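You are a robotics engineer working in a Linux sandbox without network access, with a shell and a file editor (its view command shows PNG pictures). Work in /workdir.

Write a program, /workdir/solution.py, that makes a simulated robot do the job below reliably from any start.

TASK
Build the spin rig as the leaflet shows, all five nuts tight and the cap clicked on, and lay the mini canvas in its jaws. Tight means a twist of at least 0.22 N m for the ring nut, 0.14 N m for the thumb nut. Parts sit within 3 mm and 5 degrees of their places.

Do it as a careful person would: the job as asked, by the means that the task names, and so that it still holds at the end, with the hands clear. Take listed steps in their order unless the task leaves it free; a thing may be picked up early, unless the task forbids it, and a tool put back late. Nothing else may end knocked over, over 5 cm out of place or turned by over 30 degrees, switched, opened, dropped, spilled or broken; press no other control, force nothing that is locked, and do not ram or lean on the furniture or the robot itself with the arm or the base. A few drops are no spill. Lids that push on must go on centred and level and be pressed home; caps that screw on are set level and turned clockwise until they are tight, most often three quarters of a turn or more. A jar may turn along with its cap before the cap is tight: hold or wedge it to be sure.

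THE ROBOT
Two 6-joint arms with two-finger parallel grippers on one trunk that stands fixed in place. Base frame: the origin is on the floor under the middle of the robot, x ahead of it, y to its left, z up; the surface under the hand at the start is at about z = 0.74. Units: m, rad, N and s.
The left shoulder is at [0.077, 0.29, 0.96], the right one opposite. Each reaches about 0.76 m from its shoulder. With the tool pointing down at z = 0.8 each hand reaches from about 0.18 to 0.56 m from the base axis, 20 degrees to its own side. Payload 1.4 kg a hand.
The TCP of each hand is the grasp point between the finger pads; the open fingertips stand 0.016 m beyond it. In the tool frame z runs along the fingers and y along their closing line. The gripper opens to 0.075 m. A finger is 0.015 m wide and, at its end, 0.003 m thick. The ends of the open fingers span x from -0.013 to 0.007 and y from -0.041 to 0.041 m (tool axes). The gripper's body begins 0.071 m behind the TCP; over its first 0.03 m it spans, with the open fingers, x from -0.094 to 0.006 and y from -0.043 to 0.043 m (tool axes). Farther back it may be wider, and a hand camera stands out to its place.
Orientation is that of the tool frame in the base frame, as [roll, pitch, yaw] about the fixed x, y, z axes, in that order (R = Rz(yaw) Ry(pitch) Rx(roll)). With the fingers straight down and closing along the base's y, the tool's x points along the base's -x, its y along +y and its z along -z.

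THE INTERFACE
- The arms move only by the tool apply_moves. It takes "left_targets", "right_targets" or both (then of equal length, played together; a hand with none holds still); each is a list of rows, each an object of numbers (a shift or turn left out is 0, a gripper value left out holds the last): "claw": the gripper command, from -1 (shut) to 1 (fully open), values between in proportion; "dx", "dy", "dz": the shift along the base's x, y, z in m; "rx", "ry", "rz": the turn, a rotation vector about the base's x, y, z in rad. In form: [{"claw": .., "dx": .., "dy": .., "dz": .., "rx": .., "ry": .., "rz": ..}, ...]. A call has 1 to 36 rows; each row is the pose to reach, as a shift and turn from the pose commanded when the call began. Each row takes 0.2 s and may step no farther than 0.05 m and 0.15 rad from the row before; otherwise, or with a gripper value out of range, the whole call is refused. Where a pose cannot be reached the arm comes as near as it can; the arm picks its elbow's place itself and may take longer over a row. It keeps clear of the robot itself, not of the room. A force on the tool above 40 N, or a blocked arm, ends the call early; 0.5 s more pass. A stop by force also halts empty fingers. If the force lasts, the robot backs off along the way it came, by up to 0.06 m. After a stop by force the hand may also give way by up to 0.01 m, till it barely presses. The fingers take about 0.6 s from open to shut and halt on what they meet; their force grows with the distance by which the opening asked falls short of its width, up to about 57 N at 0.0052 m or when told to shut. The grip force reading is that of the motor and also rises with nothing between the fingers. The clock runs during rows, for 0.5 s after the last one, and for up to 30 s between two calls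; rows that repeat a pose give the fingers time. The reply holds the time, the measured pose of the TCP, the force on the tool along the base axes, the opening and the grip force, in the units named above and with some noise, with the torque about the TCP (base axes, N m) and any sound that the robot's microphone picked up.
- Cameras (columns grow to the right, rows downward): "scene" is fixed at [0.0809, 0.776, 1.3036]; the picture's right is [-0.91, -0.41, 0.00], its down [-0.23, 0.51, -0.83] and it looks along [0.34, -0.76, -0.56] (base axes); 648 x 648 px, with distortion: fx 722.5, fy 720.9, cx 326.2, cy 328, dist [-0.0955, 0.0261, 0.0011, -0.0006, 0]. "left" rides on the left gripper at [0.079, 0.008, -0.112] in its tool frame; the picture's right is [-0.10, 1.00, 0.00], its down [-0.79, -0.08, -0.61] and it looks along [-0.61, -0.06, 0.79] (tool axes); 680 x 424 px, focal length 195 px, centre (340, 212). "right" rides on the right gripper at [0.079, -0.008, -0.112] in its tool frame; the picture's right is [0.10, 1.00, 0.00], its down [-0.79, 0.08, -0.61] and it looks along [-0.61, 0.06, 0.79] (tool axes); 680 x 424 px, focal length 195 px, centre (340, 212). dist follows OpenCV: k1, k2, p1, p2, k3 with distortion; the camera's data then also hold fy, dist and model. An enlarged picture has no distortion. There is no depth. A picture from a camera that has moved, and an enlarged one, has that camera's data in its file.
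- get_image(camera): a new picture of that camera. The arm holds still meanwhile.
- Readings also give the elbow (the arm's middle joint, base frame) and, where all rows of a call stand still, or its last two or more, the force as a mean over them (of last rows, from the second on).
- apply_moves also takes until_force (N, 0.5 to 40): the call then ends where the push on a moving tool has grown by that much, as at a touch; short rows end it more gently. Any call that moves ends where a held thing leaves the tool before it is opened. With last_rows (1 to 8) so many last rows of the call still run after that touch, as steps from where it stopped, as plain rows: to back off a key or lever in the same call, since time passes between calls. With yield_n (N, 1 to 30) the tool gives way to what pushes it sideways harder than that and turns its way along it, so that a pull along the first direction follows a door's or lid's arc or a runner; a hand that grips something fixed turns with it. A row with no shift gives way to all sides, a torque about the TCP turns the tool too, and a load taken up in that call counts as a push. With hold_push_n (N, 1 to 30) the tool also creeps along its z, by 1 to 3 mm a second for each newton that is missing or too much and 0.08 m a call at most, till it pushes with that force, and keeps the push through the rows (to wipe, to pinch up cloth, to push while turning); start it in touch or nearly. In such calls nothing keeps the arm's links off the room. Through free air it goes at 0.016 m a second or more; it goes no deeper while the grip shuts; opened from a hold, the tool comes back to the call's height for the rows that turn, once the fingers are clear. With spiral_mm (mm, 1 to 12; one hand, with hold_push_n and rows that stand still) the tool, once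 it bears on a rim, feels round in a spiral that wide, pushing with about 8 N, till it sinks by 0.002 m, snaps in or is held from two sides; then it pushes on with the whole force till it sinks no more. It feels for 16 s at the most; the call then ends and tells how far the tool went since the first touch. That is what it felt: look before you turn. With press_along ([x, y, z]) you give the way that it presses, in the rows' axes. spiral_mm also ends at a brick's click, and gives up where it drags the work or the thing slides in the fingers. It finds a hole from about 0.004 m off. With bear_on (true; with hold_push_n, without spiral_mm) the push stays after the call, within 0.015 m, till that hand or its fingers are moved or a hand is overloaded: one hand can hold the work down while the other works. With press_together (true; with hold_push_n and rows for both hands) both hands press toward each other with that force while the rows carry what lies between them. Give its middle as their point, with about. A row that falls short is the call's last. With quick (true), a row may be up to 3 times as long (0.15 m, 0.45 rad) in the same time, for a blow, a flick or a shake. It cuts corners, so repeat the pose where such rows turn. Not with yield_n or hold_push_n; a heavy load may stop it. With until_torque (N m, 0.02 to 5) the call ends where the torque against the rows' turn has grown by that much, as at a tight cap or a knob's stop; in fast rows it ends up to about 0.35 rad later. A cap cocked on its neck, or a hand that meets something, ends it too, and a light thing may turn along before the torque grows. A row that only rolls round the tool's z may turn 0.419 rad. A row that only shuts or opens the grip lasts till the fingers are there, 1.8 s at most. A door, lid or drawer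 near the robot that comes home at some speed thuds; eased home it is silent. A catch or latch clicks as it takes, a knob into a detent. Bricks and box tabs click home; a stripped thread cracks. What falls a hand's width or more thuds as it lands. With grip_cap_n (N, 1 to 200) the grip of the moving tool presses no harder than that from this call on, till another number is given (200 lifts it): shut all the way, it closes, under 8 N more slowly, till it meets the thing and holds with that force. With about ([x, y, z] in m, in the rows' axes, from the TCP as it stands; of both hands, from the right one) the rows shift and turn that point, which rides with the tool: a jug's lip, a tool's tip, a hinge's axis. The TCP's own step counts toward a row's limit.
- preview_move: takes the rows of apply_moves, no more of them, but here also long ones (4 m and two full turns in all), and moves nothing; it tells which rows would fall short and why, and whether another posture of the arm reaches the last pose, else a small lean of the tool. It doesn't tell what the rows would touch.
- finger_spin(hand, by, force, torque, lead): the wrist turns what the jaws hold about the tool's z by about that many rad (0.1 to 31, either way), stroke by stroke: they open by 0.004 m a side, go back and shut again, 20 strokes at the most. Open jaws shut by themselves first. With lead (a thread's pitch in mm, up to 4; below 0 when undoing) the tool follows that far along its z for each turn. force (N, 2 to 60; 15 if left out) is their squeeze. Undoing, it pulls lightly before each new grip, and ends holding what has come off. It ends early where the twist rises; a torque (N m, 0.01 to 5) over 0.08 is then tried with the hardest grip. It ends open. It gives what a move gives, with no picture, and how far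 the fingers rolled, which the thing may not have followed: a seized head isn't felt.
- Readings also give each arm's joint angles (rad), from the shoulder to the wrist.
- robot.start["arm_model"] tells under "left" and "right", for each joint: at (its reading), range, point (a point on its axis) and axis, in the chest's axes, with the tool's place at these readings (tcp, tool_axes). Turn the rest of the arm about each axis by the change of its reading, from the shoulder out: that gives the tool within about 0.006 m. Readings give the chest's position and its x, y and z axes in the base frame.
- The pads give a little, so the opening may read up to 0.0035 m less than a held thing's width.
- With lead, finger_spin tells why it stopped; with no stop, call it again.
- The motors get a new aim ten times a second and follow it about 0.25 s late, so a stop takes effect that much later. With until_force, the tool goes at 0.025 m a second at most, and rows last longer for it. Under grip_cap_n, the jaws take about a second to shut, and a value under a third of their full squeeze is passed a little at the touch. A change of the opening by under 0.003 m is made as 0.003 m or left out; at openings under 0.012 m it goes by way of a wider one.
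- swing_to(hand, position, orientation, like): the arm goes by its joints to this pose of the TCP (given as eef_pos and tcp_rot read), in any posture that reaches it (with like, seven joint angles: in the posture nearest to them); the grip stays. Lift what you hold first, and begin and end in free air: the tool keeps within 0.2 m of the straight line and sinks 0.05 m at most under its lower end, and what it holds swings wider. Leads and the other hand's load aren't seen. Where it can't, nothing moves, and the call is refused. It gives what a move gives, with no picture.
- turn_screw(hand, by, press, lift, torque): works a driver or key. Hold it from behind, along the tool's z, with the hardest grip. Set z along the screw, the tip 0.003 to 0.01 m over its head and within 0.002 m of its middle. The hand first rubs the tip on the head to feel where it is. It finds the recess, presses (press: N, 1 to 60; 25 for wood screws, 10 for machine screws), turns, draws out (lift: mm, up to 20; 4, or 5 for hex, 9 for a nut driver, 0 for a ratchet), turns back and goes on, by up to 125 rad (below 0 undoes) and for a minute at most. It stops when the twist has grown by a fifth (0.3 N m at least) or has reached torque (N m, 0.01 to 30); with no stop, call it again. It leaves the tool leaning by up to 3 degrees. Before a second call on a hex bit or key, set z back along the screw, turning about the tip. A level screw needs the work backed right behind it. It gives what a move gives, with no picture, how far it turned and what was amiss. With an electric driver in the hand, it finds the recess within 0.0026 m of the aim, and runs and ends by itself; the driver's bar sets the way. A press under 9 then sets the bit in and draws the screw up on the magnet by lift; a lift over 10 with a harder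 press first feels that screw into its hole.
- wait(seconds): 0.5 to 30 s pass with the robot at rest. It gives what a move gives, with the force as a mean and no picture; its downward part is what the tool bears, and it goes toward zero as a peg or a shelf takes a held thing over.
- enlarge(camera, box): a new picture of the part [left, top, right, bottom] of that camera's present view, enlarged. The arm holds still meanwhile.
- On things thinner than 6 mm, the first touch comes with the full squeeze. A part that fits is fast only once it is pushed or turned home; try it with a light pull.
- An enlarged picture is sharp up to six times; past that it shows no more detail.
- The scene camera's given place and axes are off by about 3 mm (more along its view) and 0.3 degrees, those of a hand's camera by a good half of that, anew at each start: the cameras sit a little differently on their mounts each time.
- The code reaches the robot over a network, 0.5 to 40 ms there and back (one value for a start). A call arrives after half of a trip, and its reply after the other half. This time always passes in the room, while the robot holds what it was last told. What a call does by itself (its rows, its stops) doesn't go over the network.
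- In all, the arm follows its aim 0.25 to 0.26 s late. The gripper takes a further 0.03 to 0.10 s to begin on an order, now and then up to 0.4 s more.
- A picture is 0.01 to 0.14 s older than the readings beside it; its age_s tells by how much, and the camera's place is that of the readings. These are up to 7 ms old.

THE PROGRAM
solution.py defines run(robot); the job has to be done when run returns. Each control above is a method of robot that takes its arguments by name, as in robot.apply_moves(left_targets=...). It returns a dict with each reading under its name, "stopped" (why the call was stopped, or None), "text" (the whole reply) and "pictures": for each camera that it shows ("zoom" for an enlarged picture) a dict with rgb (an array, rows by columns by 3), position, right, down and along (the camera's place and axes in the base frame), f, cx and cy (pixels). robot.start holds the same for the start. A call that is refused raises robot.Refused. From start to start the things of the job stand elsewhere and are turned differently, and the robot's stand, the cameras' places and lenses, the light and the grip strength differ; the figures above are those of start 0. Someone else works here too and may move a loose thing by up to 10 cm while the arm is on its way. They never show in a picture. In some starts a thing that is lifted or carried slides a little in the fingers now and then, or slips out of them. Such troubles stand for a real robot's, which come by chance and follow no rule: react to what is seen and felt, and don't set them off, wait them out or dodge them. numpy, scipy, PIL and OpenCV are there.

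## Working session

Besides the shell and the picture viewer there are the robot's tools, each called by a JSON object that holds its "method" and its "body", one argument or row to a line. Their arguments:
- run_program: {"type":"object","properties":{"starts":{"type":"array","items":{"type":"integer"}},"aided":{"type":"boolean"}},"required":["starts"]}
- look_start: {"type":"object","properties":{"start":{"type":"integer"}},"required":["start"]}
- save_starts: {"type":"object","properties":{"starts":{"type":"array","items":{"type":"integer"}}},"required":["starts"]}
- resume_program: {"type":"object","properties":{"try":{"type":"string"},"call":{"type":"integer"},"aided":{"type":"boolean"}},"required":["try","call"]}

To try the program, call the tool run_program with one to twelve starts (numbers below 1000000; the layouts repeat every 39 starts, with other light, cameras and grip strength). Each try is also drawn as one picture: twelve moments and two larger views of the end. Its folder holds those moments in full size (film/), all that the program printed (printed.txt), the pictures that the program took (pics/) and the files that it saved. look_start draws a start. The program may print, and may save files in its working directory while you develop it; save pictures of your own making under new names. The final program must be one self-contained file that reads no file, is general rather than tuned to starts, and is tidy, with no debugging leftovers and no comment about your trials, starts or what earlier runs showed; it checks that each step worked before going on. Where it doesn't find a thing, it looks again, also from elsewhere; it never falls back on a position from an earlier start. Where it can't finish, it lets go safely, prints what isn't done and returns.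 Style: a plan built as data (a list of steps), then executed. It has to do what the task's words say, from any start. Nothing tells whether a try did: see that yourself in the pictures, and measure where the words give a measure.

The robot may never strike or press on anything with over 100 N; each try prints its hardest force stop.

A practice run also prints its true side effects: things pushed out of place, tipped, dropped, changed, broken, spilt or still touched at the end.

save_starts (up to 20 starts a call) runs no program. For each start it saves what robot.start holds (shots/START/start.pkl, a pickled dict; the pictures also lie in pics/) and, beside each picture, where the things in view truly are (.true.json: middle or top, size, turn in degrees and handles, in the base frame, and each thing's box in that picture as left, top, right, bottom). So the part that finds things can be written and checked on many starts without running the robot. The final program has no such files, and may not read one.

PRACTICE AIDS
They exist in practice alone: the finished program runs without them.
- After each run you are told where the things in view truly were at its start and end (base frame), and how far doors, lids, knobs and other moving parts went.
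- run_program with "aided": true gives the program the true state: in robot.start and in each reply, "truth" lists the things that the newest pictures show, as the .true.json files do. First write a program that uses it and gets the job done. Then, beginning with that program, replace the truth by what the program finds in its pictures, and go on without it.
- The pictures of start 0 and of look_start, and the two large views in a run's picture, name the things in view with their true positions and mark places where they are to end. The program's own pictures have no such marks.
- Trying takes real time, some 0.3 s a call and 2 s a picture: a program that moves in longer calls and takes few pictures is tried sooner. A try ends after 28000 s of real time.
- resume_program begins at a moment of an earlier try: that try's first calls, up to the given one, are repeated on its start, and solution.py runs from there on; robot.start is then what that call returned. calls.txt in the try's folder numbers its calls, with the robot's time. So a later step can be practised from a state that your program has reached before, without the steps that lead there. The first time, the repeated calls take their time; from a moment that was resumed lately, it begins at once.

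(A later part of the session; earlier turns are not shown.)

```bash
cd /workdir; for r in 057_start1 057_start4 057_start40 057_start46 058_start2 058_start3; do echo $r; ls -la --time-style=full-iso runs/$r | awk '{print $7, $9, $5}' | sort | sed -n '2,3p;$p'; done; cat src/a_head.py src/d_robot.py src/f_arm.py
```

```text
057_start1
00:00:00.000000000 calls.txt 3327
00:00:00.000000000 film.png 1375635
09:10:49.823390034 .. 4096
057_start4
00:00:00.000000000 calls.txt 1361
00:00:00.000000000 film.png 1338276
09:10:49.823390034 .. 4096
057_start40
00:00:00.000000000 calls.txt 830
00:00:00.000000000 film.png 1344026
09:10:49.823390034 .. 4096
057_start46
00:00:00.000000000 calls.txt 4043
00:00:00.000000000 film.png 1237725
09:10:49.823390034 .. 4096
058_start2
00:00:00.000000000 calls.txt 1668
00:00:00.000000000 film.png 1339262
09:15:13.075401138 . 4096
058_start3
00:00:00.000000000 calls.txt 2063
00:00:00.000000000 film.png 1249388
09:16:26.815404248 . 4096
"""Builds the spin rig of the leaflet with two arms and lays the mini canvas in its jaws."""
import itertools
from collections import namedtuple
from contextlib import contextmanager, suppress
from functools import cached_property, lru_cache

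import cv2
import numpy as np
from scipy.linalg import block_diag
from scipy.optimize import linear_sum_assignment
from scipy.spatial import ConvexHull
from scipy.spatial.transform import Rotation

MM = 1e-3
DEG = np.pi / 180
TABLE_Z = 0.74
UP = np.array([0.0, 0.0, 1.0])


class Trouble(Exception):
    """Something did not work; the step may be tried again."""


class NoRoom(Trouble):
    """No way was found that keeps the usual distance from everything."""


class Dropped(Trouble):
    """A thing has slipped out of the fingers."""


# ---------------------------------------------------------------- rigid motions

def turn(vector):
    return cv2.Rodrigues(np.asarray(vector, float))[0]


def turn_vector(matrix):
    return Rotation.from_matrix(matrix).as_rotvec()


def pose(position=(0, 0, 0), rotation=None):
    out = np.eye(4)
    out[:3, 3] = position
    if rotation is not None:
        out[:3, :3] = rotation
    return out


def upright(x, y, z=TABLE_Z, yaw=0.0):
    return pose((x, y, z), turn((0, 0, yaw)))


def inverse(frame):
    return pose(-frame[:3, :3].T @ frame[:3, 3], frame[:3, :3].T)


def carry(frame, points):
    return np.asarray(points, float) @ frame[:3, :3].T + frame[:3, 3]


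def nudged(frame, step):
    """The frame shifted by step[:3] and turned about its own origin by step[3:], in its parent's axes."""
    return pose(frame[:3, 3] + step[:3], turn(step[3:6]) @ frame[:3, :3])


def shifted(frame, shift):
    return pose(frame[:3, 3] + shift, frame[:3, :3])


def gap(goal, frame):
    """The step that nudges frame onto goal."""
    return np.r_[goal[:3, 3] - frame[:3, 3], turn_vector(goal[:3, :3] @ frame[:3, :3].T)]


def length(vector):
    return float(np.linalg.norm(vector))


def unit(vector):
    return np.asarray(vector, float) / max(length(vector), 1e-12)


def wrap(angle, period=2 * np.pi):
    return (angle + period / 2) % period - period / 2


def yaw_of(frame):
    return float(np.arctan2(frame[1, 0] - frame[0, 1], frame[0, 0] + frame[1, 1]))


def angle_between(a, b):
    return float(np.arctan2(length(np.cross(a, b)), np.dot(a, b)))


def doubts(sideways, height, tilt, yaw):
    """Standard deviations of a pose, given in mm and degrees."""
    return np.array([sideways * MM, sideways * MM, height * MM, tilt * DEG, tilt * DEG, yaw * DEG])
# ---------------------------------------------------------------- the robot's build

SHOULDERS = {'left': np.array([0.06, 0.3, 0.96]), 'right': np.array([0.06, -0.3, 0.96])}
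SHOULDER_OUT, UPPER_ARM, FOREARM, WRIST, ELBOW_BEND = 0.02, 0.264, 0.25224, 0.074, 0.24013
TOOL_POINT = np.array([0.044, 0.0, 0.1663])
JOINT_LOW = np.array([-2.4, -1.536, 0.42, -1.536, -1.536, -2.059])
JOINT_HIGH = np.array([2.4, 2.059, 3.054, 1.536, 1.536, 2.059])
JOINT_AXES = (2, 1, 1, 1, 0, 2)
LINK_LOADS = ((1, 12.0, UPPER_ARM / 2), (2, 10.0, FOREARM / 2), (3, 6.0, 0.04), (5, 10.0, 0.06))
FULL_OPENING = 0.075
FINGERTIP = np.array([(-5, 0, 16), (5.5, 0, 16)]) * MM


def link_frames(side, joints):
    """The frames of the six links and of the tool, for one posture or many."""
    joints = np.asarray(joints, float)
    angles = joints + (0, 0, -ELBOW_BEND, ELBOW_BEND, 0, 0)
    places = (SHOULDERS[side], (SHOULDER_OUT, 0, 0), (0, 0, UPPER_ARM), (0, 0, FOREARM), (0, 0, WRIST), (0, 0, 0))
    frame, frames = np.eye(4), []
    for i, (axis, place) in enumerate(zip(JOINT_AXES, places)):
        step = np.tile(pose(place), joints.shape[:-1] + (1, 1))
        a, b = (axis + 1) % 3, (axis + 2) % 3
        step[..., a, a] = step[..., b, b] = np.cos(angles[..., i])
        step[..., b, a] = np.sin(angles[..., i])
        step[..., a, b] = -step[..., b, a]
        frame = frame @ step
        frames.append(frame)
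    return np.stack(frames + [frame @ pose(TOOL_POINT)], axis=-3)


def tool_frame(side, joints):
    return link_frames(side, joints)[..., 6, :, :]


def solve_joints(side, tool):
    """The joint angles for one tool pose or many; the elbow's is out of range where the arm is too short."""
    wrist = tool[..., :3, 3] - tool[..., :3, :3] @ TOOL_POINT - SHOULDERS[side]
    swing = np.arctan2(wrist[..., 1], wrist[..., 0])
    cos, sin = np.cos(swing)[..., None], np.sin(swing)[..., None]
    outward, sideways = cos * tool[..., 0, :3] + sin * tool[..., 1, :3], cos * tool[..., 1, :3] - sin * tool[..., 0, :3]
    pitch = np.arctan2(outward[..., 2], tool[..., 2, 2]) % (2 * np.pi)
    out = np.hypot(wrist[..., 0], wrist[..., 1]) - SHOULDER_OUT - WRIST * np.sin(pitch)
    up = wrist[..., 2] - WRIST * np.cos(pitch)
    bend = np.arccos(np.clip((out ** 2 + up ** 2 - UPPER_ARM ** 2 - FOREARM ** 2) / (2 * UPPER_ARM * FOREARM), -1, 1))
    shoulder = np.arctan2(out, up) - np.arctan2(FOREARM * np.sin(bend), UPPER_ARM + FOREARM * np.cos(bend))
    return np.stack([swing, shoulder, bend + ELBOW_BEND, pitch - shoulder - bend - ELBOW_BEND,
                     -np.arcsin(np.clip(sideways[..., 2], -1, 1)), np.arctan2(sideways[..., 0], sideways[..., 1])], axis=-1)


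def gravity_torques(frames):
    """Roughly what each joint bears, in N m."""
    torques = np.zeros(frames.shape[:-3] + (6,))
    for link, weight, along in LINK_LOADS:
        middle = frames[..., link, :3, 3] + along * frames[..., link, :3, 2]
        for joint in range(1, link + 1):
            moment = np.cross(middle - frames[..., joint, :3, 3], -weight * UP)
            torques[..., joint] += np.sum(moment * frames[..., joint, :3, JOINT_AXES[joint]], axis=-1)
    return torques


def hand_pose(position, heading, tilt=0.0):
    """The tool with its camera looking toward heading, and its fingers leaning that way by tilt from straight down."""
    return pose(position, turn((0, 0, heading)) @ turn((0, np.pi - tilt, 0)))


def finger_shape(sign):
    """One finger in tool axes, its pad at y = 0."""
    levels = ((16, -5, 5.5, 3), (-11, -25, 6.5, 8.5), (-55, -60, 7.5, 27))
    shape = Shape()
    for pair in zip(levels, levels[1:]):
        shape.hull([(x, sign * y, z) for z, x0, x1, thick in pair for x in (x0, x1) for y in (0, thick)])
    for a, b in (((-4.8, 0, 16), (-34.8, 0, -24)), ((5.5, 0, 15.6), (-4.8, 0, 16)),
                 ((5.5, 2.8, 15.9), (5.5, 7.9, -10.8)), ((5.5, 7.9, -10.8), (5.5, 13.3, -21.5))):
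        shape.line(np.multiply(a, (1, sign, 1)), np.multiply(b, (1, sign, 1)))
    return shape


FINGERS = {sign: finger_shape(sign) for sign in (-1, 1)}
FINGER_ROOTS = {sign: Shape().block(-95, 8, 0, sign * 28, -71, -55) for sign in (-1, 1)}
PALM = Shape().block(-92, 2, -50, 50, -95, -58).drum(31, -200, -95, -44).block(-100, -70, -16, 16, -132, -95)
CAMERA_STALK = Shape().block(-15, 70, -14, 14, -133, -113).block(68, 106, -22, 22, -142, -103)
ARM_LINKS = {1: Shape().block(-38, 38, -42, 42, 20, 300),
             2: Shape().hull([(x, y, z) for z, x0 in ((-40, -95), (285, -38)) for x in (x0, 38) for y in (-42, 42)]),
             3: Shape().block(-82, 36, -36, 36, -35, 108)}
PLATFORM = Shape().block(-75, 167, -437, 437, 788, 855).drum(45, 855, 1500)
PEDESTALS = Shape().drum(68, 855, 1060, 60, 300).drum(68, 855, 1060, 60, -300)
# ---------------------------------------------------------------- one arm

OFFSET, SAG, PLAY, WOBBLE = (slice(6 * i, 6 * i + 6) for i in range(4))
FOOT_SHIFT, TOOL_SHIFT = slice(24, 27), slice(27, 30)
WOBBLE_SIGMA = np.array([1.5, 2.0, 2.0, 3.0, 3.0, 3.0]) * 1e-3
ARM_SIGMA = np.r_[0.015, 0.02, 0.025, 0.05, 0.05, 0.06, 0, 0.002, 0.004, 0.015, 0.015, 0, [0.0012] * 6,
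                  WOBBLE_SIGMA, [2 * MM] * 3, [2 * MM] * 3]
HALF_PLAY = 0.002
LAG_TERMS = np.array([[0, 0, 5.8, 0], [-1.5, -0.3, 3.5, 2], [-2, 0, 5.5, 1.9], [0, -3, 10, 4], [0, -22, 6.7, 32], [0, 0, 10.5, 0]]) * 1e-3
LAG_SIGMA = np.array([[2, 0, 2, 0], [3, 0.4, 3, 0.4], [3, 0.7, 3, 0.6], [3, 8, 3, 8], [2, 10, 2, 10], [2, 0, 3, 0]]) * 1e-3
LAG_SCATTER = np.array([2.5, 4.5, 6.5, 5, 3, 3.5]) * 1e-3
STILL = 0.0012
STIFFNESS = np.array([80.0, 80.0, 80.0, 10.0, 10.0, 10.0])
ROW_SHIFT, ROW_TURN, MOST_ROWS = 0.047, 0.14, 36
ROW_KEYS = ('dx', 'dy', 'dz', 'rx', 'ry', 'rz')


def steps_from(start, aims):
    """Poses as shifts and turns from start. A turn goes on growing past half a circle."""
    last = np.zeros(3)
    for aim in aims:
        step = gap(aim, start)
        if length(step[3:] - last) > np.pi:
            step[3:] -= 2 * np.pi * unit(step[3:])
        last = step[3:]
        yield step


class Friction:
    """Learns how far each motor trails its aim, by the way it runs and the load it bears."""

    def __init__(self):
        self.terms, self.cov = LAG_TERMS.copy(), np.array([np.diag(sigma ** 2) for sigma in LAG_SIGMA])

    @staticmethod
    def causes(load, way):
        return np.stack(np.broadcast_arrays(1.0, load, way, way * np.abs(load)), axis=-1)

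    def lag(self, load, way):
        return np.sum(self.causes(load, way) * self.terms, axis=-1)

    def learn(self, load, way, lag, moved):
        surprise = np.clip(lag - self.lag(load, way), -2.5 * LAG_SCATTER, 2.5 * LAG_SCATTER)
        for joint in np.flatnonzero(moved | (way * surprise > LAG_SCATTER)):
            causes, cov = self.causes(load, way)[joint], self.cov[joint] + np.diag([0.0005, 0, 0.0005, 0]) ** 2
            gain = cov @ causes / (causes @ cov @ causes + LAG_SCATTER[joint] ** 2)
            self.terms[joint] += gain * surprise[joint]
            self.cov[joint] = cov - np.outer(gain, causes @ cov)


class Arm:
    """Moves one arm, knows how its links stand against the readings, and makes up for friction and play."""

    def __init__(self, robot, side, belief):
        self.robot, self.side, self.belief = robot, side, belief
        self.errors = np.zeros(len(ARM_SIGMA))
        self.errors[PLAY] = HALF_PLAY * np.array([1, 0.3, 0.3, 1, 1, 1])
        self.friction = Friction()
        self.last_way = np.zeros(6)
        self.motors = self.motors_in(robot.start)
        self.command, self.claw, self.partner = None, 1.0, None
        self.grasp, self.held, self.heard, self.caution = None, None, '', 1.0
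        belief.enrol(self, ARM_SIGMA)
        self.fingers = {sign: Body(belief, FINGERS[sign], self, np.eye(4), np.zeros(6)) for sign in FINGERS}
        self.read(robot.start)
        picture = robot.start['pictures'][side]
        axes = Rotation.from_matrix(np.column_stack([picture['right'], picture['down'], picture['along']]))
        mount = inverse(tool_frame(side, self.motors)) @ pose(picture['position'], axes.as_matrix())
        self.camera = Body(belief, None, self, mount, doubts(2, 2, 0.2, 0.2))
        self.lens = View.of(picture)

    def motors_in(self, reply):
        rotation = Rotation.from_euler('xyz', reply[self.side + '_tcp_rot']).as_matrix()
        return solve_joints(self.side, pose(reply[self.side + '_eef_pos'], rotation))

    def read(self, reply):
        motors = self.motors_in(reply)
        travel = motors - self.motors
        self.take_stance(motors, np.clip(self.last_way + travel * (np.abs(travel) > 0.0006) / HALF_PLAY, -1, 1),
                         reply[self.side + '_opening'])
        self.force, self.torque = np.array(reply[self.side + '_ft_force']), np.array(reply[self.side + '_torque'])

    def stance(self):
        return self.motors, self.last_way, self.opening

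    def take_stance(self, motors, last_way, opening):
        """Notes where the motors stand; the farther they have gone, the less is known of the links' wobble."""
        keep = np.exp(-np.abs(motors - self.motors).max() / 0.8)
        self.errors[WOBBLE] *= keep
        self.belief.fade(self.slot[WOBBLE], keep, np.sqrt((1 - keep ** 2) * WOBBLE_SIGMA ** 2 + 0.0005 ** 2))
        self.motors, self.last_way, self.opening, self.known = motors, last_way, opening, None
        for sign, finger in self.fingers.items():
            finger.local = pose((0, sign * opening / 2, 0))

    def in_range(self, joints, margin=0.04):
        return np.clip(joints, JOINT_LOW + self.errors[OFFSET] + margin, JOINT_HIGH + self.errors[OFFSET] - margin)

    def load(self, joints):
        return gravity_torques(link_frames(self.side, joints))

    def twist(self, joints):
        """How far the links stand from the motors' angles, play aside."""
        return self.errors[OFFSET] + self.errors[WOBBLE] + self.errors[SAG] * self.load(joints)

    def joints(self):
        if self.known is None:
            joints = self.motors + self.twist(self.motors) - self.errors[PLAY] * self.last_way
            self.known = joints, self.tool_at(joints)
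        return self.known[0].copy()

    def frame(self):
        self.joints()
        return self.known[1]

    def tool_at(self, joints):
        return pose(self.errors[FOOT_SHIFT]) @ tool_frame(self.side, joints) @ pose(self.errors[TOOL_SHIFT])

    def joints_for(self, tool):
        return solve_joints(self.side, pose(-self.errors[FOOT_SHIFT]) @ tool @ pose(-self.errors[TOOL_SHIFT]))

    def leeway(self, joints):
        """How far the nearest motor is from the end of its range."""
        motors = joints - self.errors[OFFSET]
        return np.minimum(motors - JOINT_LOW, JOINT_HIGH - motors).min(axis=-1)

    def slopes(self, point):
        frames = link_frames(self.side, self.joints())
        axes = np.array([frames[i, :3, axis] for i, axis in enumerate(JOINT_AXES)])
        by_joint = np.vstack([np.cross(axes, point - frames[:6, :3, 3]).T, axes.T])
        slopes = np.zeros((6, len(self.belief.cov)))
        slopes[:, self.slot] = np.hstack([by_joint, by_joint * gravity_torques(frames), -by_joint * self.last_way, by_joint,
                                          np.eye(6, 3), np.vstack([frames[6, :3, :3], np.zeros((3, 3))])])
        return slopes

    def correct(self, change):
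        self.errors, self.known = self.errors + change, None

    def call(self, name, **arguments):
        """Any control of the robot that leaves this arm's commanded pose unknown."""
        self.command = None
        reply = getattr(self.robot, name)(**arguments)
        self.read(reply)
        self.heard += str(reply.get('heard', ''))
        return reply

    def anchor(self):
        """Makes the pose in which the arm stands its commanded pose."""
        aim = tool_frame(self.side, np.clip(self.motors + self.friction.lag(self.load(self.motors), 0), JOINT_LOW + 0.004, JOINT_HIGH - 0.004))
        self.call('swing_to', hand=self.side, position=aim[:3, 3].tolist(),
                  orientation=Rotation.from_matrix(aim[:3, :3]).as_euler('xyz').tolist())
        self.command = aim

    def send(self, aims, **options):
        """Commands these tool poses, one a row. Tells whether all rows ran."""
        aims = list(aims)
        while aims:
            steps = itertools.takewhile(lambda step: length(step[3:]) < 4, steps_from(self.command, aims[:MOST_ROWS]))
            rows = [dict(zip(ROW_KEYS, step.tolist()), claw=self.claw) for step in steps]
            reply = self.call('apply_moves', **{self.side + '_targets': rows}, **options)
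            if reply['stopped'] or 'out of reach' in reply['text']:
                self.partner.command = None
                return False
            self.command, aims = aims[len(rows) - 1], aims[len(rows):]
        return True

    def bend_for(self, force, point):
        """How far the motors must be aimed beyond their places to push with this force at a point."""
        frames = link_frames(self.side, self.joints())
        return np.array([np.cross(frames[i, :3, axis], point - frames[i, :3, 3]) @ force for i, axis in enumerate(JOINT_AXES)]) / STIFFNESS

    def follow(self, path, rest=2, free=True, bend=np.zeros(6), **options):
        """Takes the links through these joint angles, one a row. Tells whether all rows ran."""
        if self.command is None:
            self.anchor()
        lean = np.atleast_2d(bend)[-1]
        at, way, before, places, ways = self.joints(), np.sign(lean) * (np.abs(lean) > STILL), self.motors, [], []
        for joints in path:
            moving = np.abs(joints - at) > STILL
            way = np.where(moving, np.sign(joints - at), way)
            at = np.where(moving | (way * (joints - at) > 0), joints, at)
            places.append(at)
            ways.append(way)
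        places, ways, aims = np.array(places), np.array(ways), [solve_joints(self.side, self.command)]
        motors = places - self.twist(places) + self.errors[PLAY] * np.where(ways == 0, self.last_way, ways)
        for aim in np.clip(motors + bend + self.friction.lag(self.load(places), ways), JOINT_LOW + 0.004, JOINT_HIGH - 0.004):
            aims += list(self.rows_between(aims[-1], aim, 3 if options.get('quick') else 1))
        done = self.send(tool_frame(self.side, np.array(aims[1:] + aims[-1:] * rest)), **options)
        if done and len(path) > 3:
            self.last_way = np.where(np.abs(path[-1] - path[-4]) > 0.02, way, self.last_way)
            self.known = None
        if done and free and rest:
            self.friction.learn(self.load(at), way, aims[-1] - self.motors, way * (self.motors - before) > 0.004)
        return done

    def rows_between(self, start, end, haste):
        """Joint angles from start to end in as few rows as the robot takes."""
        for count in itertools.count(1):
            joints = np.linspace(start, end, count + 1)
            tools = tool_frame(self.side, joints)
            steps = [gap(b, a) for a, b in zip(tools, tools[1:])]
            if all(length(step[:3]) < haste * ROW_SHIFT and length(step[3:]) < haste * ROW_TURN for step in steps):
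                return joints[1:]

    def open_to(self, opening):
        self.claw = float(np.clip(2 * opening / FULL_OPENING - 1, -1, 1))
        self.work_fingers()

    def shut(self, force):
        self.claw = -1.0
        self.work_fingers(grip_cap_n=force)

    def work_fingers(self, **options):
        if self.command is None:
            self.anchor()
        self.send([self.command], **options)

    def picture(self, box=None):
        reply = self.robot.get_image(camera=self.side) if box is None else self.robot.enlarge(camera=self.side, box=box)
        return View.of(next(iter(reply['pictures'].values())))
```

```bash
cd /workdir; cat src/j_move.py src/h_world.py src/z_plan.py
```

```text
# ---------------------------------------------------------------- moving without touching anything

AMPLE = 0.04
FINGER_GAP = 0.006
STANDOFF = 0.05
PARK = {'left': hand_pose((0.24, 0.47, 0.98), 0.5), 'right': hand_pose((0.24, -0.47, 0.98), -0.5)}
TRUNK = [(PLATFORM, np.eye(4), 0.002), (PEDESTALS, np.eye(4), 0.0)]
Mover = namedtuple('Mover', 'shape frames spacing margin')


def hand_movers(frames, tools, opening):
    """The solids of an arm in many postures, with how finely they are checked and how much room they want."""
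    movers = [Mover(ARM_LINKS[link], frames[:, link], 0.025, 0.008) for link in (2, 3)]
    movers += [Mover(PALM, tools, 0.012, 0.003), Mover(CAMERA_STALK, tools, 0.012, 0.006)]
    for sign in FINGERS:
        fingers = tools @ pose((0, sign * opening / 2, 0))
        movers += [Mover(FINGERS[sign], fingers, 0.004, 0.0), Mover(FINGER_ROOTS[sign], fingers, 0.012, 0.003)]
    return movers


def arm_solids(world, arm):
    return [(shape, frame, 0.012) for shape, frame in world.robot_solids(arm) + [(CAMERA_STALK, arm.frame())]]


def obstacles(world, arm, but=()):
    """All that this arm must keep clear of, but for the things named, what it holds, and an idle arm, which can make way."""
    solids = [(thing.shape, thing.frame(), 0.008 if thing.kind is STAND else 0.0) for thing in world.things
              if thing.known and thing not in but and not thing.rides_on(arm)]
    return solids + TRUNK + world.spared + (arm_solids(world, arm.partner) if arm.partner.grasp else [])


def room(movers, solids, floor=True, caution=1.0):
    """For each posture the least room, beyond this share of the margins, between the movers and the solids or the table."""
    least = np.full(len(movers[0].frames), AMPLE)
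    middles = np.array([carry(frame, shape.ball[0]) for shape, frame, _ in solids])
    radii = np.array([shape.ball[1] + margin for shape, _, margin in solids])
    for shape, frames, spacing, margin in movers:
        points, (middle, radius), margin = shape.skin(spacing), shape.ball, caution * margin
        if floor:
            least = np.minimum(least, (frames[:, 2, :3] @ points.T).min(axis=1) + frames[:, 2, 3] - TABLE_Z - margin)
        centres = frames[:, :3, :3] @ middle + frames[:, :3, 3]
        apart = np.linalg.norm(centres[:, None] - middles, axis=2) - radii - radius - margin
        for index in np.flatnonzero((apart < least[:, None]).any(axis=0)):
            solid, frame, extra = solids[index]
            back, extra = inverse(frame), caution * extra
            near = (solid.distance(carry(back, centres)) - radius - margin - extra < least) & (least > -0.02)
            if near.any():
                local = back @ frames[near]
                spots = points @ local[:, :3, :3].transpose(0, 2, 1) + local[:, None, :3, 3]
                close = np.linalg.norm(spots - solid.ball[0], axis=2) < solid.ball[1] + AMPLE
                distances = np.full(close.shape, np.inf)
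                distances[close] = solid.distance(spots[close])
                least[near] = np.minimum(least[near], distances.min(axis=1) - margin - extra)
    return least


def hand_room(arm, joints, opening, solids):
    """The room that an arm has in many postures. The robot shuns its trunk by the motors' angles, so these count too."""
    read = link_frames(arm.side, joints - arm.twist(joints))
    return np.minimum(room(hand_movers(link_frames(arm.side, joints), arm.tool_at(joints), opening), solids, True, arm.caution),
                      room(hand_movers(read, read[:, 6], opening), TRUNK, False))


def room_on_way(world, arm, joints):
    solids = obstacles(world, arm) + arm_solids(world, arm.partner)
    least = hand_room(arm, joints, arm.opening, solids)
    if arm.held:
        least = np.minimum(least, room([Mover(arm.held.shape, arm.tool_at(joints) @ arm.held.local, 0.006, 0.0)], solids))
    return least


def finger_room(world, arm):
    return room([Mover(finger.shape, finger.frame()[None], 0.004, 0.0) for finger in arm.fingers.values()], obstacles(world, arm))[0]


def stride(arm, start, end):
    """How many full rows lie between two postures."""
    tools = tool_frame(arm.side, np.linspace(start, end, 5))
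    steps = np.array([gap(b, a) for a, b in zip(tools, tools[1:])])
    return 4 * max(np.linalg.norm(steps[:, :3], axis=1).max() / ROW_SHIFT, np.linalg.norm(steps[:, 3:], axis=1).max() / ROW_TURN)


def eased(count):
    """Shares of a way in count steps that start and end gently."""
    even = np.linspace(0, 1, count + 1)[1:]
    return 0.5 * even + 0.25 * (1 - np.cos(np.pi * even))


def route(world, arm, goal):
    """Postures between which the arm can go straight, by its joints, from where it is to goal."""
    ends = np.array([arm.joints(), goal])
    rooms, tools = room_on_way(world, arm, ends), arm.tool_at(ends)
    wanted = np.minimum(0.015, rooms - 0.2 * np.abs(rooms) - 0.001)
    for attempt in range(0 if rooms[0] > -0.002 else 4, 200):
        vias = []
        if attempt:
            level = max(tools[:, 2, 3]) + world.rng.uniform(0, min(0.02 * attempt, 0.16))
            asides = world.rng.normal(0, 0.0004 * attempt * (attempt % 2), (2, 3)) * (1, 1, 0)
            vias = np.array([arm.joints_for(shifted(tool, aside + (level - tool[2, 3]) * UP)) for tool, aside in zip(tools, asides)])
            wander = world.rng.normal(0, max(attempt - 12, 0) * 0.005, 6)
            vias = list(arm.in_range([vias[0], vias.mean(axis=0) + wander, vias[1]] if attempt > 12 else vias))
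        corners = [ends[0]] + vias + [goal]
        way = np.vstack([np.linspace(a, b, int(3 * stride(arm, a, b)) + 2) for a, b in zip(corners, corners[1:])])
        from_ends = np.linalg.norm(arm.tool_at(way)[:, None, :3, 3] - tools[:, :3, 3], axis=2)
        rise = np.interp(attempt, (30, 150), (0.2, 0.03))
        if (room_on_way(world, arm, way) >= np.minimum((wanted + rise * from_ends).min(axis=1), 0.015)).all():
            return corners
    raise NoRoom('no free way for the %s arm' % arm.side)


def checked(arm, done):
    """Raises Trouble unless a move ran to its end with its load still in the fingers."""
    if arm.held and arm.opening < arm.grasp.width - 0.005:
        thing, arm.held, arm.grasp = arm.held, None, None
        thing.lose()
        raise Dropped('the %s slipped out of the fingers' % thing.kind.name)
    if not done:
        raise Trouble('the %s arm was stopped on its way' % arm.side)


def travel(world, arm, goal):
    """Takes the arm to these joint angles through free air."""
    if np.abs(goal - arm.joints()).max() > 0.004:
        corners = route(world, arm, goal)
        path = [a + np.outer(eased(int(1.5 * stride(arm, a, b)) + 2), b - a) for a, b in zip(corners, corners[1:])]
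        checked(arm, arm.follow(np.vstack(path)))
        if arm.held:
            arm.held.doubt(doubts(0.3, 0.3, 0.7, 0.3))


def line_to(arm, tool, pace):
    """Joint angles for a straight move of the tool, at most pace far a row."""
    start = arm.frame()
    step = gap(tool, start)
    count = int(1.3 * max(length(step[:3]) / pace, length(step[3:]) / (8 * pace))) + 1
    return arm.joints_for(np.array([nudged(start, share * step) for share in eased(count)]))


def glide(arm, tool, pace=0.015, **options):
    """Takes the tool straight to this pose."""
    checked(arm, arm.follow(line_to(arm, tool, pace), **options))


def backed(tools, distance):
    return tools @ pose((0, 0, -distance))


def raised(tools, distance):
    return pose(distance * UP) @ tools


def draw_away(world, arm, lift):
    """Lifts the hand, edging away from what stands close and out from under what hangs over its load."""
    def way(aside):
        far = length(aside) > 0.02
        corners = [0 * UP] + [0.008 * UP, aside + 0.008 * UP] * far + [aside + lift * UP]
        shifts = [a + share * (b - a) for a, b in zip(corners, corners[1:]) for share in eased(int(length(b - a) / 0.009) + 2)]
        return arm.joints_for(np.array([shifted(arm.frame(), shift) for shift in shifts]))

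    def merit(aside):
        rooms = np.minimum(room_on_way(world, arm, way(aside)), 0.01)
        return rooms.mean() + 3 * min(rooms[2:].min(), 0) - 0.04 * length(aside) + min(arm.leeway(way(aside)).min() - 0.02, 0)
    ring = np.array([(np.cos(a), np.sin(a), 0) for a in np.arange(8) * np.pi / 4])
    aside = max([0 * UP, *(0.018 * ring)], key=merit)
    if room_on_way(world, arm, way(aside))[2:].min() < 0.001:
        aside = max([aside, *(0.045 * ring), *(0.08 * ring)], key=merit)
    checked(arm, arm.follow(way(aside)))


def open_hand(arm):
    if arm.held:
        arm.held.put(None, arm.held.frame(), doubts(1.5, 1.5, 2, 2))
    arm.held = arm.grasp = None
    if arm.claw == -1:
        arm.open_to(max(arm.opening, 0.014) + 2 * FINGER_GAP)


def let_go(arm):
    """Opens the fingers and draws the hand back."""
    open_hand(arm)
    glide(arm, backed(arm.frame(), STANDOFF))


def back_off(world, arm):
    """Takes a hand into free air: an empty one backward, a full one upward till its load is off the rig's pegs."""
    if arm.held:
        *aside, height = carry(inverse(world.one(BASE).frame()), arm.held.frame()[:3, 3])
        wanted = 0.115 if length(aside) < 0.14 else 0.04
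        if height < wanted - 0.005:
            glide(arm, raised(arm.frame(), wanted - height), 0.005, free=False)
    elif arm.grasp or arm.claw == -1 or finger_room(world, arm) < 0.01:
        let_go(arm)


def park(world, arm):
    travel(world, arm, arm.in_range(arm.joints_for(PARK[arm.side])))
# ---------------------------------------------------------------- the scene as it is known

ROUNDS = ((1, 4), (1, 3), (0, 3), (0, 2), (0, 2))
SEEN, WELL_SEEN = 0.5, 0.75
FEW_POINTS = 30
PLAY_ON_SEAT = {LOWER_BAR: doubts(0.15, 0.05, 0.05, 0.3), UPPER_BAR: doubts(0.15, 0.05, 0.05, 0.5), JAW: doubts(0.2, 0.1, 0.3, 1.1)}
Sighting = namedtuple('Sighting', 'terms slopes cov fit support count')


def shape_doubt(term):
    """How far a fit may be off because edges are blurred and the shape is not quite true, mostly along the line of sight."""
    along = np.r_[term.frame[:3, 3], 0, 0, 0] * (0.001 + 0.04 * MM / term.shape.ball[1])
    return np.diag(doubts(0.06, 0.06, 0.1, 0.1) ** 2) + np.outer(along, along)


class Thing(Body):
    def __init__(self, belief, kind):
        super().__init__(belief, kind.shape, None, np.eye(4), np.zeros(6))
        self.kind, self.known, self.fitted = kind, False, kind is BASE
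        self.seat, self.screwed, self.tight = None, 0.0, False

    def found(self, frame):
        """Takes it to lie about there, on the table or on what it came on."""
        self.put(None, frame, self.kind.doubts_at(frame, 5))
        self.known = True

    def lose(self):
        """Keeps where it was last seen as the place to search from."""
        self.put(None, self.frame(), np.zeros(6))
        self.known, self.fitted = False, self.kind is BASE

    def mount(self, carrier, seat, sigma):
        """Takes it to be a part of the rig, with this pose on its carrier."""
        self.put(carrier, carrier.frame() @ seat, sigma)
        self.known, self.fitted, self.seat = True, True, seat

    def stir(self, sigma):
        """Allows for a fitted part having moved about its seat."""
        self.local = nudged(self.seat, 0.7 * gap(self.local, self.seat))
        self.belief.fade(self.slot, 0.7, sigma)

    def has_fallen(self):
        return self.frame()[2, 2] < 0.5

    def rides_on(self, carrier):
        return self.parent is carrier or (isinstance(self.parent, Thing) and self.parent.rides_on(carrier))

    @contextmanager
    def turned(self, angle):
        """For a while, supposes it turned about its own axis."""
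        local, self.local = self.local, self.local @ upright(0, 0, 0, angle)
        yield
        self.local = local

    def middle(self):
        return carry(self.frame(), self.shape.ball[0])


class World:
    """Both arms and all things, and the means to check them against pictures."""

    def __init__(self, robot):
        self.robot, self.belief, self.rng = robot, Belief(), np.random.default_rng(0)
        self.arms = [Arm(robot, side, self.belief) for side in SHOULDERS]
        self.arms[0].partner, self.arms[1].partner = self.arms[::-1]
        self.things = [Thing(self.belief, kind) for kind in KIT + FURNITURE for _ in range(kind.count)]
        self.gauges = {kind.shape: Gauge(self.belief, kind.shape) for kind in KIT + FURNITURE}
        self.spared, self.base_slid = [], False

    @contextmanager
    def sparing(self, shape, frame):
        """For a while, supposes this room to be taken."""
        self.spared.append((shape, frame, 0.0))
        yield
        self.spared.pop()

    def all(self, kind):
        return [thing for thing in self.things if thing.kind is kind]

    def one(self, kind):
        return self.all(kind)[0]

    def rotor(self):
        hub = self.one(HUB)
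        return [thing for thing in self.things if thing.fitted and (thing is hub or thing.rides_on(hub))]

    def loosen_rotor(self, yaw, tilt):
        """Allows for the hub having turned and rocked by about so many degrees, and for the play of what is on it."""
        for part in self.rotor():
            if part.kind is HUB:
                part.seat = upright(0, 0, HUB_SEAT * MM, yaw_of(part.local))
                part.stir(doubts(0.1 + 0.2 * tilt, 0.05 + 0.2 * tilt, tilt, yaw))
            elif part.kind is JAW or part.kind in BARS and not self.one(RING_NUT).tight:
                part.stir(PLAY_ON_SEAT[part.kind])
            elif part.kind is UPPER_BAR:
                part.doubt(doubts(0.03, 0, 0.02, 0.15))

    def settle_rotor(self):
        """Takes the rotor to stand level on its bearing, as it does when no hand bears on it."""
        hub, base = self.one(HUB), self.one(BASE)
        if hub.fitted:
            hub.mount(base, upright(0, 0, HUB_SEAT * MM, yaw_of(hub.local)), doubts(0.4, 0.2, 0.5, 4))

    def robot_solids(self, arm):
        """The shapes of an arm but for its camera, with their poses."""
        frames, tool = link_frames(arm.side, arm.joints()), arm.frame()
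        solids = [(shape, frames[link]) for link, shape in ARM_LINKS.items()] + [(PALM, tool)]
        return solids + [(shapes[sign], finger.frame()) for sign, finger in arm.fingers.items()
                         for shapes in (FINGERS, FINGER_ROOTS)]

    def blockers(self, arm, but=()):
        """All that may hide something from this arm's camera, but for the bodies named."""
        other, back = arm.partner, inverse(arm.camera.frame())
        own = [body.shape for body in but if body.parent is arm]
        solids = [(shape, frame, 1.0 * MM) for shape, frame in self.robot_solids(arm)[2:] if shape not in own]
        solids += [(shape, frame, 6 * MM) for shape, frame in self.robot_solids(other) + [(CAMERA_STALK, other.frame()), (PLATFORM, np.eye(4))]]
        solids += [(thing.shape, thing.frame(), -0.2 * MM if thing.kind in (BOARD, RISER, BASE) else 0.3 * MM)
                   for thing in self.things if thing.known and thing not in but]
        return [(shape, back @ frame, margin) for shape, frame, margin in solids]

    def sight(self, arm, views, bodies, rounds=ROUNDS, draws=700):
        """Fits bodies to pictures that this arm has just taken, without yet believing the outcome."""
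        back, blockers = inverse(arm.camera.frame()), self.blockers(arm, bodies)
        terms, slopes = [], []
        for body in bodies:
            frame, slope = back @ body.frame(), self.belief.slopes(arm.camera, body)
            if body.shape in self.gauges:
                slope[:3, self.gauges[body.shape].slot] = frame[:3, 3:]
                frame[:3, 3] *= 1 + self.gauges[body.shape].share
            near = [item for item in blockers if may_cover(body.shape, frame, *item[:2])]
            terms += [Term(view, body.shape, frame, near) for view in views]
            slopes += [slope] * len(views)
        slopes = np.vstack(slopes)
        cov = slopes @ self.belief.cov @ slopes.T + block_diag(*[
            np.tile(shape_doubt(term), (len(views), len(views))) for term in terms[::len(views)]])
        fit = fit_edges(terms, cov, rounds, search_all(terms, cov, len(views), self.rng, draws) if draws else None)
        counts = fit.counts.reshape(len(bodies), -1).sum(axis=1)
        support = (fit.support * fit.counts).reshape(len(bodies), -1).sum(axis=1) / np.maximum(counts, 1)
        return Sighting(terms, slopes, cov, fit, dict(zip(bodies, support)), dict(zip(bodies, counts)))

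    def believe(self, sighting, least=SEEN, but=()):
        """Takes in the fits of those bodies that were well seen, and tells which these are."""
        seen = [body for body, support in sighting.support.items() if support > least and sighting.count[body] >= 12 and body not in but]
        sound = np.repeat([body in seen for body in sighting.support], len(sighting.terms) // len(sighting.support))
        self.belief.absorb(sighting.slopes, sighting.cov, block_diag(*sighting.fit.information * sound[:, None, None]),
                           (sighting.fit.pull * sound[:, None]).ravel())
        return seen

    def doubtful(self, sighting, things):
        """Those of the things that were in sight but did not fit well."""
        return [thing for thing in things if sighting.count[thing] >= FEW_POINTS and sighting.support[thing] < WELL_SEEN]

    def refit(self, arm, view, thing, frames, sigma):
        """Fits a thing as it is thought to lie, or afresh from one of some poses if that is clearly better. Tells how well it fits."""
        def trial():
            sighting = self.sight(arm, [view], [thing])
            return sighting.support[thing] * min(sighting.count[thing] / FEW_POINTS, 1), sighting, thing.local, self.belief.cov.copy()
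        trials = [trial()]
        for frame in itertools.takewhile(lambda _: trials[-1][0] < 0.9, frames):
            thing.put(thing.parent, frame, sigma)
            trials.append(trial())
        best, needed = max(trials, key=lambda trial: trial[0]), np.interp(trials[0][0], (0.3, 0.9), (0.58, 0.97))
        support, sighting, thing.local, self.belief.cov = best if best[0] > needed else trials[0]
        self.believe(sighting)
        LOG('  REFIT' if best[0] > needed else '  kept', thing.kind.name, np.round([trial[0] for trial in trials], 2).tolist(), gap(thing.local, trials[0][2]) * ([1000] * 3 + [57.3] * 3))
        return support
# ---------------------------------------------------------------- the plan

def take_stock(world, step):
    """Finds the base and the parts."""
    if not world.one(BASE).known:
        for arm in world.arms:
            find_camera(world, arm)
    survey(world, [thing for thing in world.things if thing.kind in KIT], 0.76)
    if not world.one(BASE).known:
        raise Trouble('the base was not found')


def slip_on(world, step):
    mating = best_mating(world, fetch(world, step), step)
    with suppress(Dropped):
        mating.start()
        mating.sink(step.rest + as_held(mating.arm).hover)
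    mating.leave(step.rest)


def screw_on(world, step):
    def slack_nuts():
        return [nut for nut in world.all(step.kind) if nut.fitted and not nut.tight]
    if not slack_nuts():
        slip_on(world, step)
    CHECKPOINT(world)
    tighten(world, step, slack_nuts()[0])


def click_on(world, step):
    mating = best_mating(world, fetch(world, step), step)
    mating.start()
    mating.arm.heard = ''
    mating.feel_height()
    mating.sink(step.rest)
    if not mating.press():
        raise Trouble('the %s did not click' % step.kind.name)
    mating.release()


def lay_in(world, step):
    arm = fetch(world, step)
    mating, seat = best_laying(world, arm, step)
    mating.start()
    mating.sink(step.rest)
    drop = gap(seat @ as_held(arm).tool, mating.seat @ as_held(arm).tool)[2]
    open_hand(arm)
    glide(arm, raised(arm.frame(), drop), 0.004)
    mating.seat = seat
    mating.leave()


def stand_back(world, step):
    free_hands(world, keep=False)
    for arm in world.arms:
        park(world, arm)


class Step:
    """One thing to do with a part. It may catch at heights above its seat and comes to rest at another, all in mm."""

    def __init__(self, action, kind=None, seats=(), catches=(), rest=0.0, pitch=0.0, twist=0.0):
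        self.action, self.kind, self.seats, self.twist = action, kind, seats, twist
        self.catches, self.rest, self.pitch = np.multiply(catches, MM), rest * MM, pitch * MM
        self.thread = 2 * np.pi * rest / pitch if pitch else 0.0

    def __str__(self):
        return self.action.__name__.replace('_', ' ') + (' (%s)' % self.kind.name if self.kind else '')


def on(carrier, z, x=0.0, yaws=range(0, 360, 15)):
    return [Seat(carrier, np.array([upright(x * MM, 0, z * MM, yaw * DEG) for yaw in yaws]))]


JAW_SEATS = [seat for bar in BARS for x, yaw in ((92.7, 0), (-92.7, 180)) for seat in on(bar, 10, x, [yaw])]
STUD_SEATS = [seat for bar in BARS for x in (113, -113) for seat in on(bar, 15.5, x)]
STAND_BACK = Step(stand_back)
PLAN = [
    Step(take_stock),
    Step(make_room_for_column),
    Step(slip_on, WASHER, on(BASE, 30), (62, 56)),
    Step(slip_on, CAGE, on(BASE, 35), (57, 51)),
    Step(slip_on, WASHER, on(BASE, 41), (51, 45)),
    Step(slip_on, BUSH, on(BASE, 46), (46, 40)),
    Step(slip_on, SLEEVE, on(BASE, 10), (82, 36, 20)),
    Step(slip_on, HUB, on(BASE, HUB_SEAT), (46, 38)),
    Step(make_room_for_rotor),
    Step(slip_on, LOWER_BAR, on(HUB, 8, yaws=(0, 180)), (38, 31, 6)),
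    Step(slip_on, UPPER_BAR, on(LOWER_BAR, 0, yaws=(90, -90)), (33, 26, 5)),
    Step(slip_on, WIDE_WASHER, on(HUB, 18), (28, 21)),
    Step(screw_on, RING_NUT, on(HUB, 22), (24, 17.5), rest=4.5, pitch=1.5, twist=0.22),
    Step(click_on, CAP, on(BASE, 86), (6,), rest=1.5),
    *[Step(slip_on, JAW, JAW_SEATS, (17, 5))] * 4,
    *[Step(screw_on, THUMB_NUT, STUD_SEATS, (11.5,), rest=6, pitch=1, twist=0.14)] * 4,
    Step(lay_in, CANVAS, on(HUB, 46, yaws=range(0, 360, 90)), (12,)),
]


# ---------------------------------------------------------------- carrying out the plan

ATTEMPTS = 8


def free_hands(world, keep):
    """Takes both hands into free air. What they hold is put down, unless it is to be kept."""
    for arm in world.arms:
        back_off(world, arm)
    world.settle_rotor()
    for arm in world.arms:
        if arm.held and not keep:
            set_down(world, arm, free_spots(world, arm.held, 8))


def accomplish(world, step):
    """Tries a step till it has worked, keeping less distance each time that there was no room. Tells whether it has."""
    caution = 1.0
    for attempt in range(ATTEMPTS):
        for arm in world.arms:
            arm.caution = caution
        try:
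            if attempt:
                free_hands(world, keep=step.kind is CANVAS or bool(step.seats) and attempt % 2)
            step.action(world, step)
            return True
        except (Trouble, world.robot.Refused) as trouble:
            print('%s: %s' % (step, trouble))
            LOG('TROUBLE', TRACE())
            CHECKPOINT(world)
            caution *= 0.45 if isinstance(trouble, NoRoom) else 1
    return False


def execute(world, steps):
    """Goes through the steps as far as they work, clears the hands and tells what is left."""
    left = list(itertools.dropwhile(lambda step: accomplish(world, step), steps))
    accomplish(world, STAND_BACK)
    print('Not done: ' + '; '.join(map(str, left)) if left else 'The spin rig is built and the canvas lies in its jaws.')


def run(robot):
    execute(World(robot), PLAN)
```

```bash
cd /workdir; cat solution.py | head -120; cat dev/hooks.py; cat dev/full.sh
```

```text
import sys,os; sys.path.insert(0,'/workdir/dev')
import hooks,numpy as np
m=hooks.module()
def drop(i,onplate=False):
    def act(w,step):
        if getattr(step,'did',0): return
        arm=m.fetch(w,m.PLAN[i]);t=arm.held;step.did=1
        p=m.free_spots(w,t,1)[0,0,:3,3]
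        if onplate: b=w.one(m.BASE).frame()[:3,3];p=b+0.05*m.unit((m.SHOULDERS[arm.side]-b)*(1,1,0))
        d=p-m.SHOULDERS[arm.side];tool=m.hand_pose(p+(0,0,0.045+0.008*onplate+t.shape.ball[1]),np.arctan2(d[1],d[0]),0.75)
        m.go_before(w,arm,tool);arm.open_to(0.07);arm.held=arm.grasp=None;t.lose();arm.picture();m.LOG('DROPPED',t.kind.name,hooks.near(w.robot,p,0.1))
    return [m.Step(act),m.PLAN[i]]
def run(robot):
    s=int(os.getcwd().split('start')[-1]);hooks.CAP_S[0]=1100
    R=hooks.install(m,robot);w=m.World(R);P=m.PLAN
    nut=m.Step(m.screw_on,m.THUMB_NUT,m.STUD_SEATS,(11.5,),rest=6,pitch=1,twist=0.14)
    def only(w,step):
        j=[t for t in w.all(m.JAW) if t.fitted][0];m.free_turns=lambda w:[0.0]
        nut.seats=[min(m.STUD_SEATS,key=lambda q:m.length(m.carry(w.one(q.carrier).frame(),q.frames[0,:3,3])-j.frame()[:3,3]))]
        j.parent.fitted=True;w.loosen_rotor=lambda y,t:j.parent.doubt(m.doubts(y,0,0,y))
        m.CHECKPOINT=lambda *a:None
    plan={2:[P[13]],3:[P[13]],4:[P[13]],5:[P[13]],8:[P[13]],6:[P[1],P[13]],
          1:[P[14],m.Step(only),nut],7:[P[14],m.Step(only),nut],
          40:drop(5)+drop(14),41:drop(14)+drop(2,True),43:drop(3,True)+drop(7),46:drop(6)+drop(13)}[s]
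    try: m.execute(w,[P[0]]+plan)
    except Exception: m.LOG('CRASH',hooks.tb());m.CHECKPOINT(w)
    m.LOG('END')
"""development hooks: log + overlays + checkpoints"""
import os
os.environ['OMP_NUM_THREADS']=os.environ['OPENBLAS_NUM_THREADS']='1'
import sys,time,pickle,types,glob
import numpy as np,cv2
cv2.setNumThreads(1)
np.set_printoptions(suppress=True,linewidth=200,precision=1)
def module():
    m=types.ModuleType('sol');sys.modules['sol']=m
    for f in sorted(glob.glob('/workdir/src/*.py')): exec(compile(open(f).read(),f,'exec'),m.__dict__)
    return m
T0=time.time();CAP_S=[3*3600]
class TimeUp(Exception): pass
class Rob:
    """counts calls and logs odd replies"""
    def __init__(s,r,log,n=0): s.cost={};s.r,s.start,s.Refused,s.n,s.t,s.log,s.last=r,r.start,r.Refused,n,0,log,None
    def __getattr__(s,k):
        f=getattr(s.r,k)
        def g(**a):
            if time.time()-T0>CAP_S[0]: raise TimeUp()
            t0=time.time()
            try: rep=f(**a)
            except s.Refused as e: pickle.dump((k,a,str(e)),open('replies.pkl','ab'));raise
            pickle.dump((k,a,dict(rep,real=time.time()-t0,pictures={n:{x:v for x,v in p.items() if x!='rgb'} for n,p in rep.get('pictures',{}).items()})),open('replies.pkl','ab'))
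            s.n+=1;c=s.cost.setdefault(k,np.zeros(3));c+=(1,time.time()-t0,rep.get('time_s',s.t)-s.t);s.t=rep.get('time_s',s.t);s.last=rep
            if rep.get('stopped') or 'out of reach' in rep['text'] or 'heard' in rep or k in('finger_spin',) or 'hold_push_n' in a:
                s.log('  !',k,{x:v for x,v in a.items() if 'targets' not in x},' | '.join(l for l in rep['text'].splitlines() if not l.startswith(('left_','right_','chest','time_s','left joints','right joints')))[:600])
            return rep
        return g
def install(m,robot,n=0):
    f=open('log.txt','a',buffering=1);os.makedirs('ov',exist_ok=True)
    def log(*a): print('[%d %.0fs c%.0f]'%(R.n,R.t,time.process_time()),*a,file=f)
    pickle.dump(robot.start,open('start.pkl','wb'))
    R=Rob(robot,log,n);m.LOG=log;m.CHECKPOINT=lambda w,x=None:save(m,w,str(R.n),R.index if x is None else x);m.TRACE=tb;R.index=0
    os.system('cp -r /workdir/src .')
    acc=m.accomplish
    def acc2(w,step):
        log('STEP',R.index,step);m.CHECKPOINT(w);ok=acc(w,step);R.index+=1
        if not ok: log('FAILED',step)
        if step is m.STAND_BACK: log('COST',R.cost)
        return ok
    m.accomplish=acc2
    sight=m.World.sight
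    def sight2(w,arm,views,bodies,*a,**k):
        sg=sight(w,arm,views,bodies,*a,**k);nv=len(views);st=sg.fit.steps
        nm=lambda b:b.kind.name.split()[-1] if hasattr(b,'kind') else 'fing'
        if sys._getframe(1).f_code.co_name!='trial': log('  see',arm.side[0],' '.join('%s:%.2f/%d:%.1f'%(nm(b),sg.support[b],sg.count[b],1000*m.length(st[i*nv,:3])) for i,b in enumerate(bodies)))
        if sys._getframe(1).f_code.co_name=='trial': return sg
        ims=[];fr=[m.nudged(t.frame,s) for t,s in zip(sg.terms,st)]
        for j,v in enumerate(views):
            im=v.rgb[:,:,::-1].copy()
            for i in range(j,len(sg.terms),nv):
                t=sg.terms[i];oth=[(sg.terms[o].shape,fr[o],-.00015) for o in range(j,len(sg.terms),nv) if o!=i]
                for p in m.visible_edges(m.Term(v,t.shape,fr[i],t.blockers+oth),7)[1]: cv2.circle(im,tuple(np.round(p*16).astype(int)),12,(0,0,255) if sg.fit.support[i]>.5 else (255,0,255),-1,cv2.LINE_AA,4)
            ims.append(im)
        cv2.imwrite('ov/%04d.jpg'%R.n,np.hstack([cv2.resize(i,(round(i.shape[1]*424/i.shape[0]),424)) for i in ims]),[1,88])
        return sg
    m.World.sight=sight2
    follow=m.Arm.follow;lf=open('lags.txt','a',buffering=1)
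    def follow2(a,path,*x,**k):
        b=a.motors;done=follow(a,path,*x,**k)
        if done and k.get('free',True) and k.get('rest',2): print(a.side,len(path),*np.round(np.r_[a.motors,a.motors-b,m.solve_joints(a.side,a.command)-a.motors,path[-1]-path[max(-4,-len(path))],a.joints()-path[-1]],4),file=lf)
        return done
    m.Arm.follow=follow2
    obs=m.Mating.observe
    def obs2(mt):
        obs(mt);t=R.last.get('truth') or []
        if isinstance(t,dict): t=t['things']
        b=mt.world.one(m.BASE);tb=[x for x in t if x['name']=='round rig base']
        if tb: R.tb=np.array(tb[0]['centre'])
        if t and 'tb' in R.__dict__:
            p=mt.thing.middle()-b.middle()+R.tb;x=min(t,key=lambda x:np.linalg.norm(x['centre']-p));log('    bias',mt.thing.kind.name,(p-x['centre'])*1000,'tilt',x['tilt'],'gauge %.3f'%mt.world.gauges[mt.thing.shape].share)
    m.Mating.observe=obs2
    return R
class P(pickle.Pickler):
    def persistent_id(s,o): return s.ids.get(id(o))
class U(pickle.Unpickler):
    def persistent_load(s,k): return s.objs[k]
def shared(m,R):
    o={'robot':R}
    for k,v in m.__dict__.items():
        if isinstance(v,m.Kind): o[k]=v;o[k+'.shape']=v.shape
    for s in m.FINGERS: o['F%d'%s]=m.FINGERS[s]
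    return o
def save(m,w,tag,extra=None):
    R=w.robot;p=P(open('state_%s.pkl'%tag,'wb'));p.ids={id(v):k for k,v in shared(m,R).items()};p.dump((w,R.n,extra))
def restore(m,R,path):
    u=U(open(path,'rb'));u.objs=shared(m,R);w,n,extra=u.load();R.n=n;w.spared=[];w.gauges=getattr(w,'gauges',None) or {k.shape:m.Gauge(w.belief,k.shape) for k in m.KIT+m.FURNITURE};[setattr(a,'friction',m.Friction()) for a in w.arms if not hasattr(a,'friction')];[setattr(a,'caution',1.0) for a in w.arms];[setattr(t,'tight',False) for t in w.things if not hasattr(t,'tight')];w.arms[0].partner,w.arms[1].partner=w.arms[::-1];return w,extra
def truth(R,*names):
    t=R.last.get('truth') or []
    if isinstance(t,dict): t=t['things']
    return 'TRUE '+'; '.join('%s %s yaw %s tilt %s'%(x['name'],np.round(np.array(x['centre'])*1000),x.get('yaw'),x.get('tilt')) for x in t if any(n in x['name'] for n in names))
def scene_zoom(R,point,name,half=22):
    p=R.start['pictures'].get('scene') or R.get_image(camera='scene')['pictures']['scene']
    d=np.array(point)-p['position'];z=d@p['along'];x,y=d@p['right']/z,d@p['down']/z;k=1-0.0955*(x*x+y*y);u,v=p['cx']+p['f']*x*k,p['cy']+p['f']*y*k
    im=R.enlarge(camera='scene',box=[int(u-54),int(v-54),int(u+54),int(v+54)])['pictures']['zoom']['rgb'];c=im.shape[0]//2;h=half*6
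    cv2.imwrite('ov/s_%s.jpg'%name,cv2.resize(im[c-h:c+h,c-h:c+h,::-1],(440,440),interpolation=cv2.INTER_CUBIC))
def tb():
    import traceback
    t,e,b=sys.exc_info();return 'EXC %r @ '%e+' '.join('%s:%d'%(f.name,f.lineno) for f in traceback.extract_tb(b)[1:])
def near(R,p,r=0.05):
    t=R.last.get('truth') or []
    if isinstance(t,dict): t=t['things']
    return 'TRUE '+'; '.join('%s %s y%d t%s'%(x['name'].split()[-1],np.round(np.array(x['centre'])*1000).astype(int),x.get('yaw'),x.get('tilt')) for x in t if np.linalg.norm(x['centre']-p)<r)
#!/bin/bash
# usage: full.sh [last plan index]  -> dev solution that runs the plan from the start
cat > /workdir/solution.py <<EOT
import sys; sys.path.insert(0,'/workdir/dev')
import hooks
m=hooks.module()
def run(robot):
    R=hooks.install(m,robot);w=m.World(R)
    try: m.execute(w,m.PLAN[:${1}])
    except Exception: m.LOG('CRASH',hooks.tb());m.CHECKPOINT(w)
    m.LOG('END')
EOT
```

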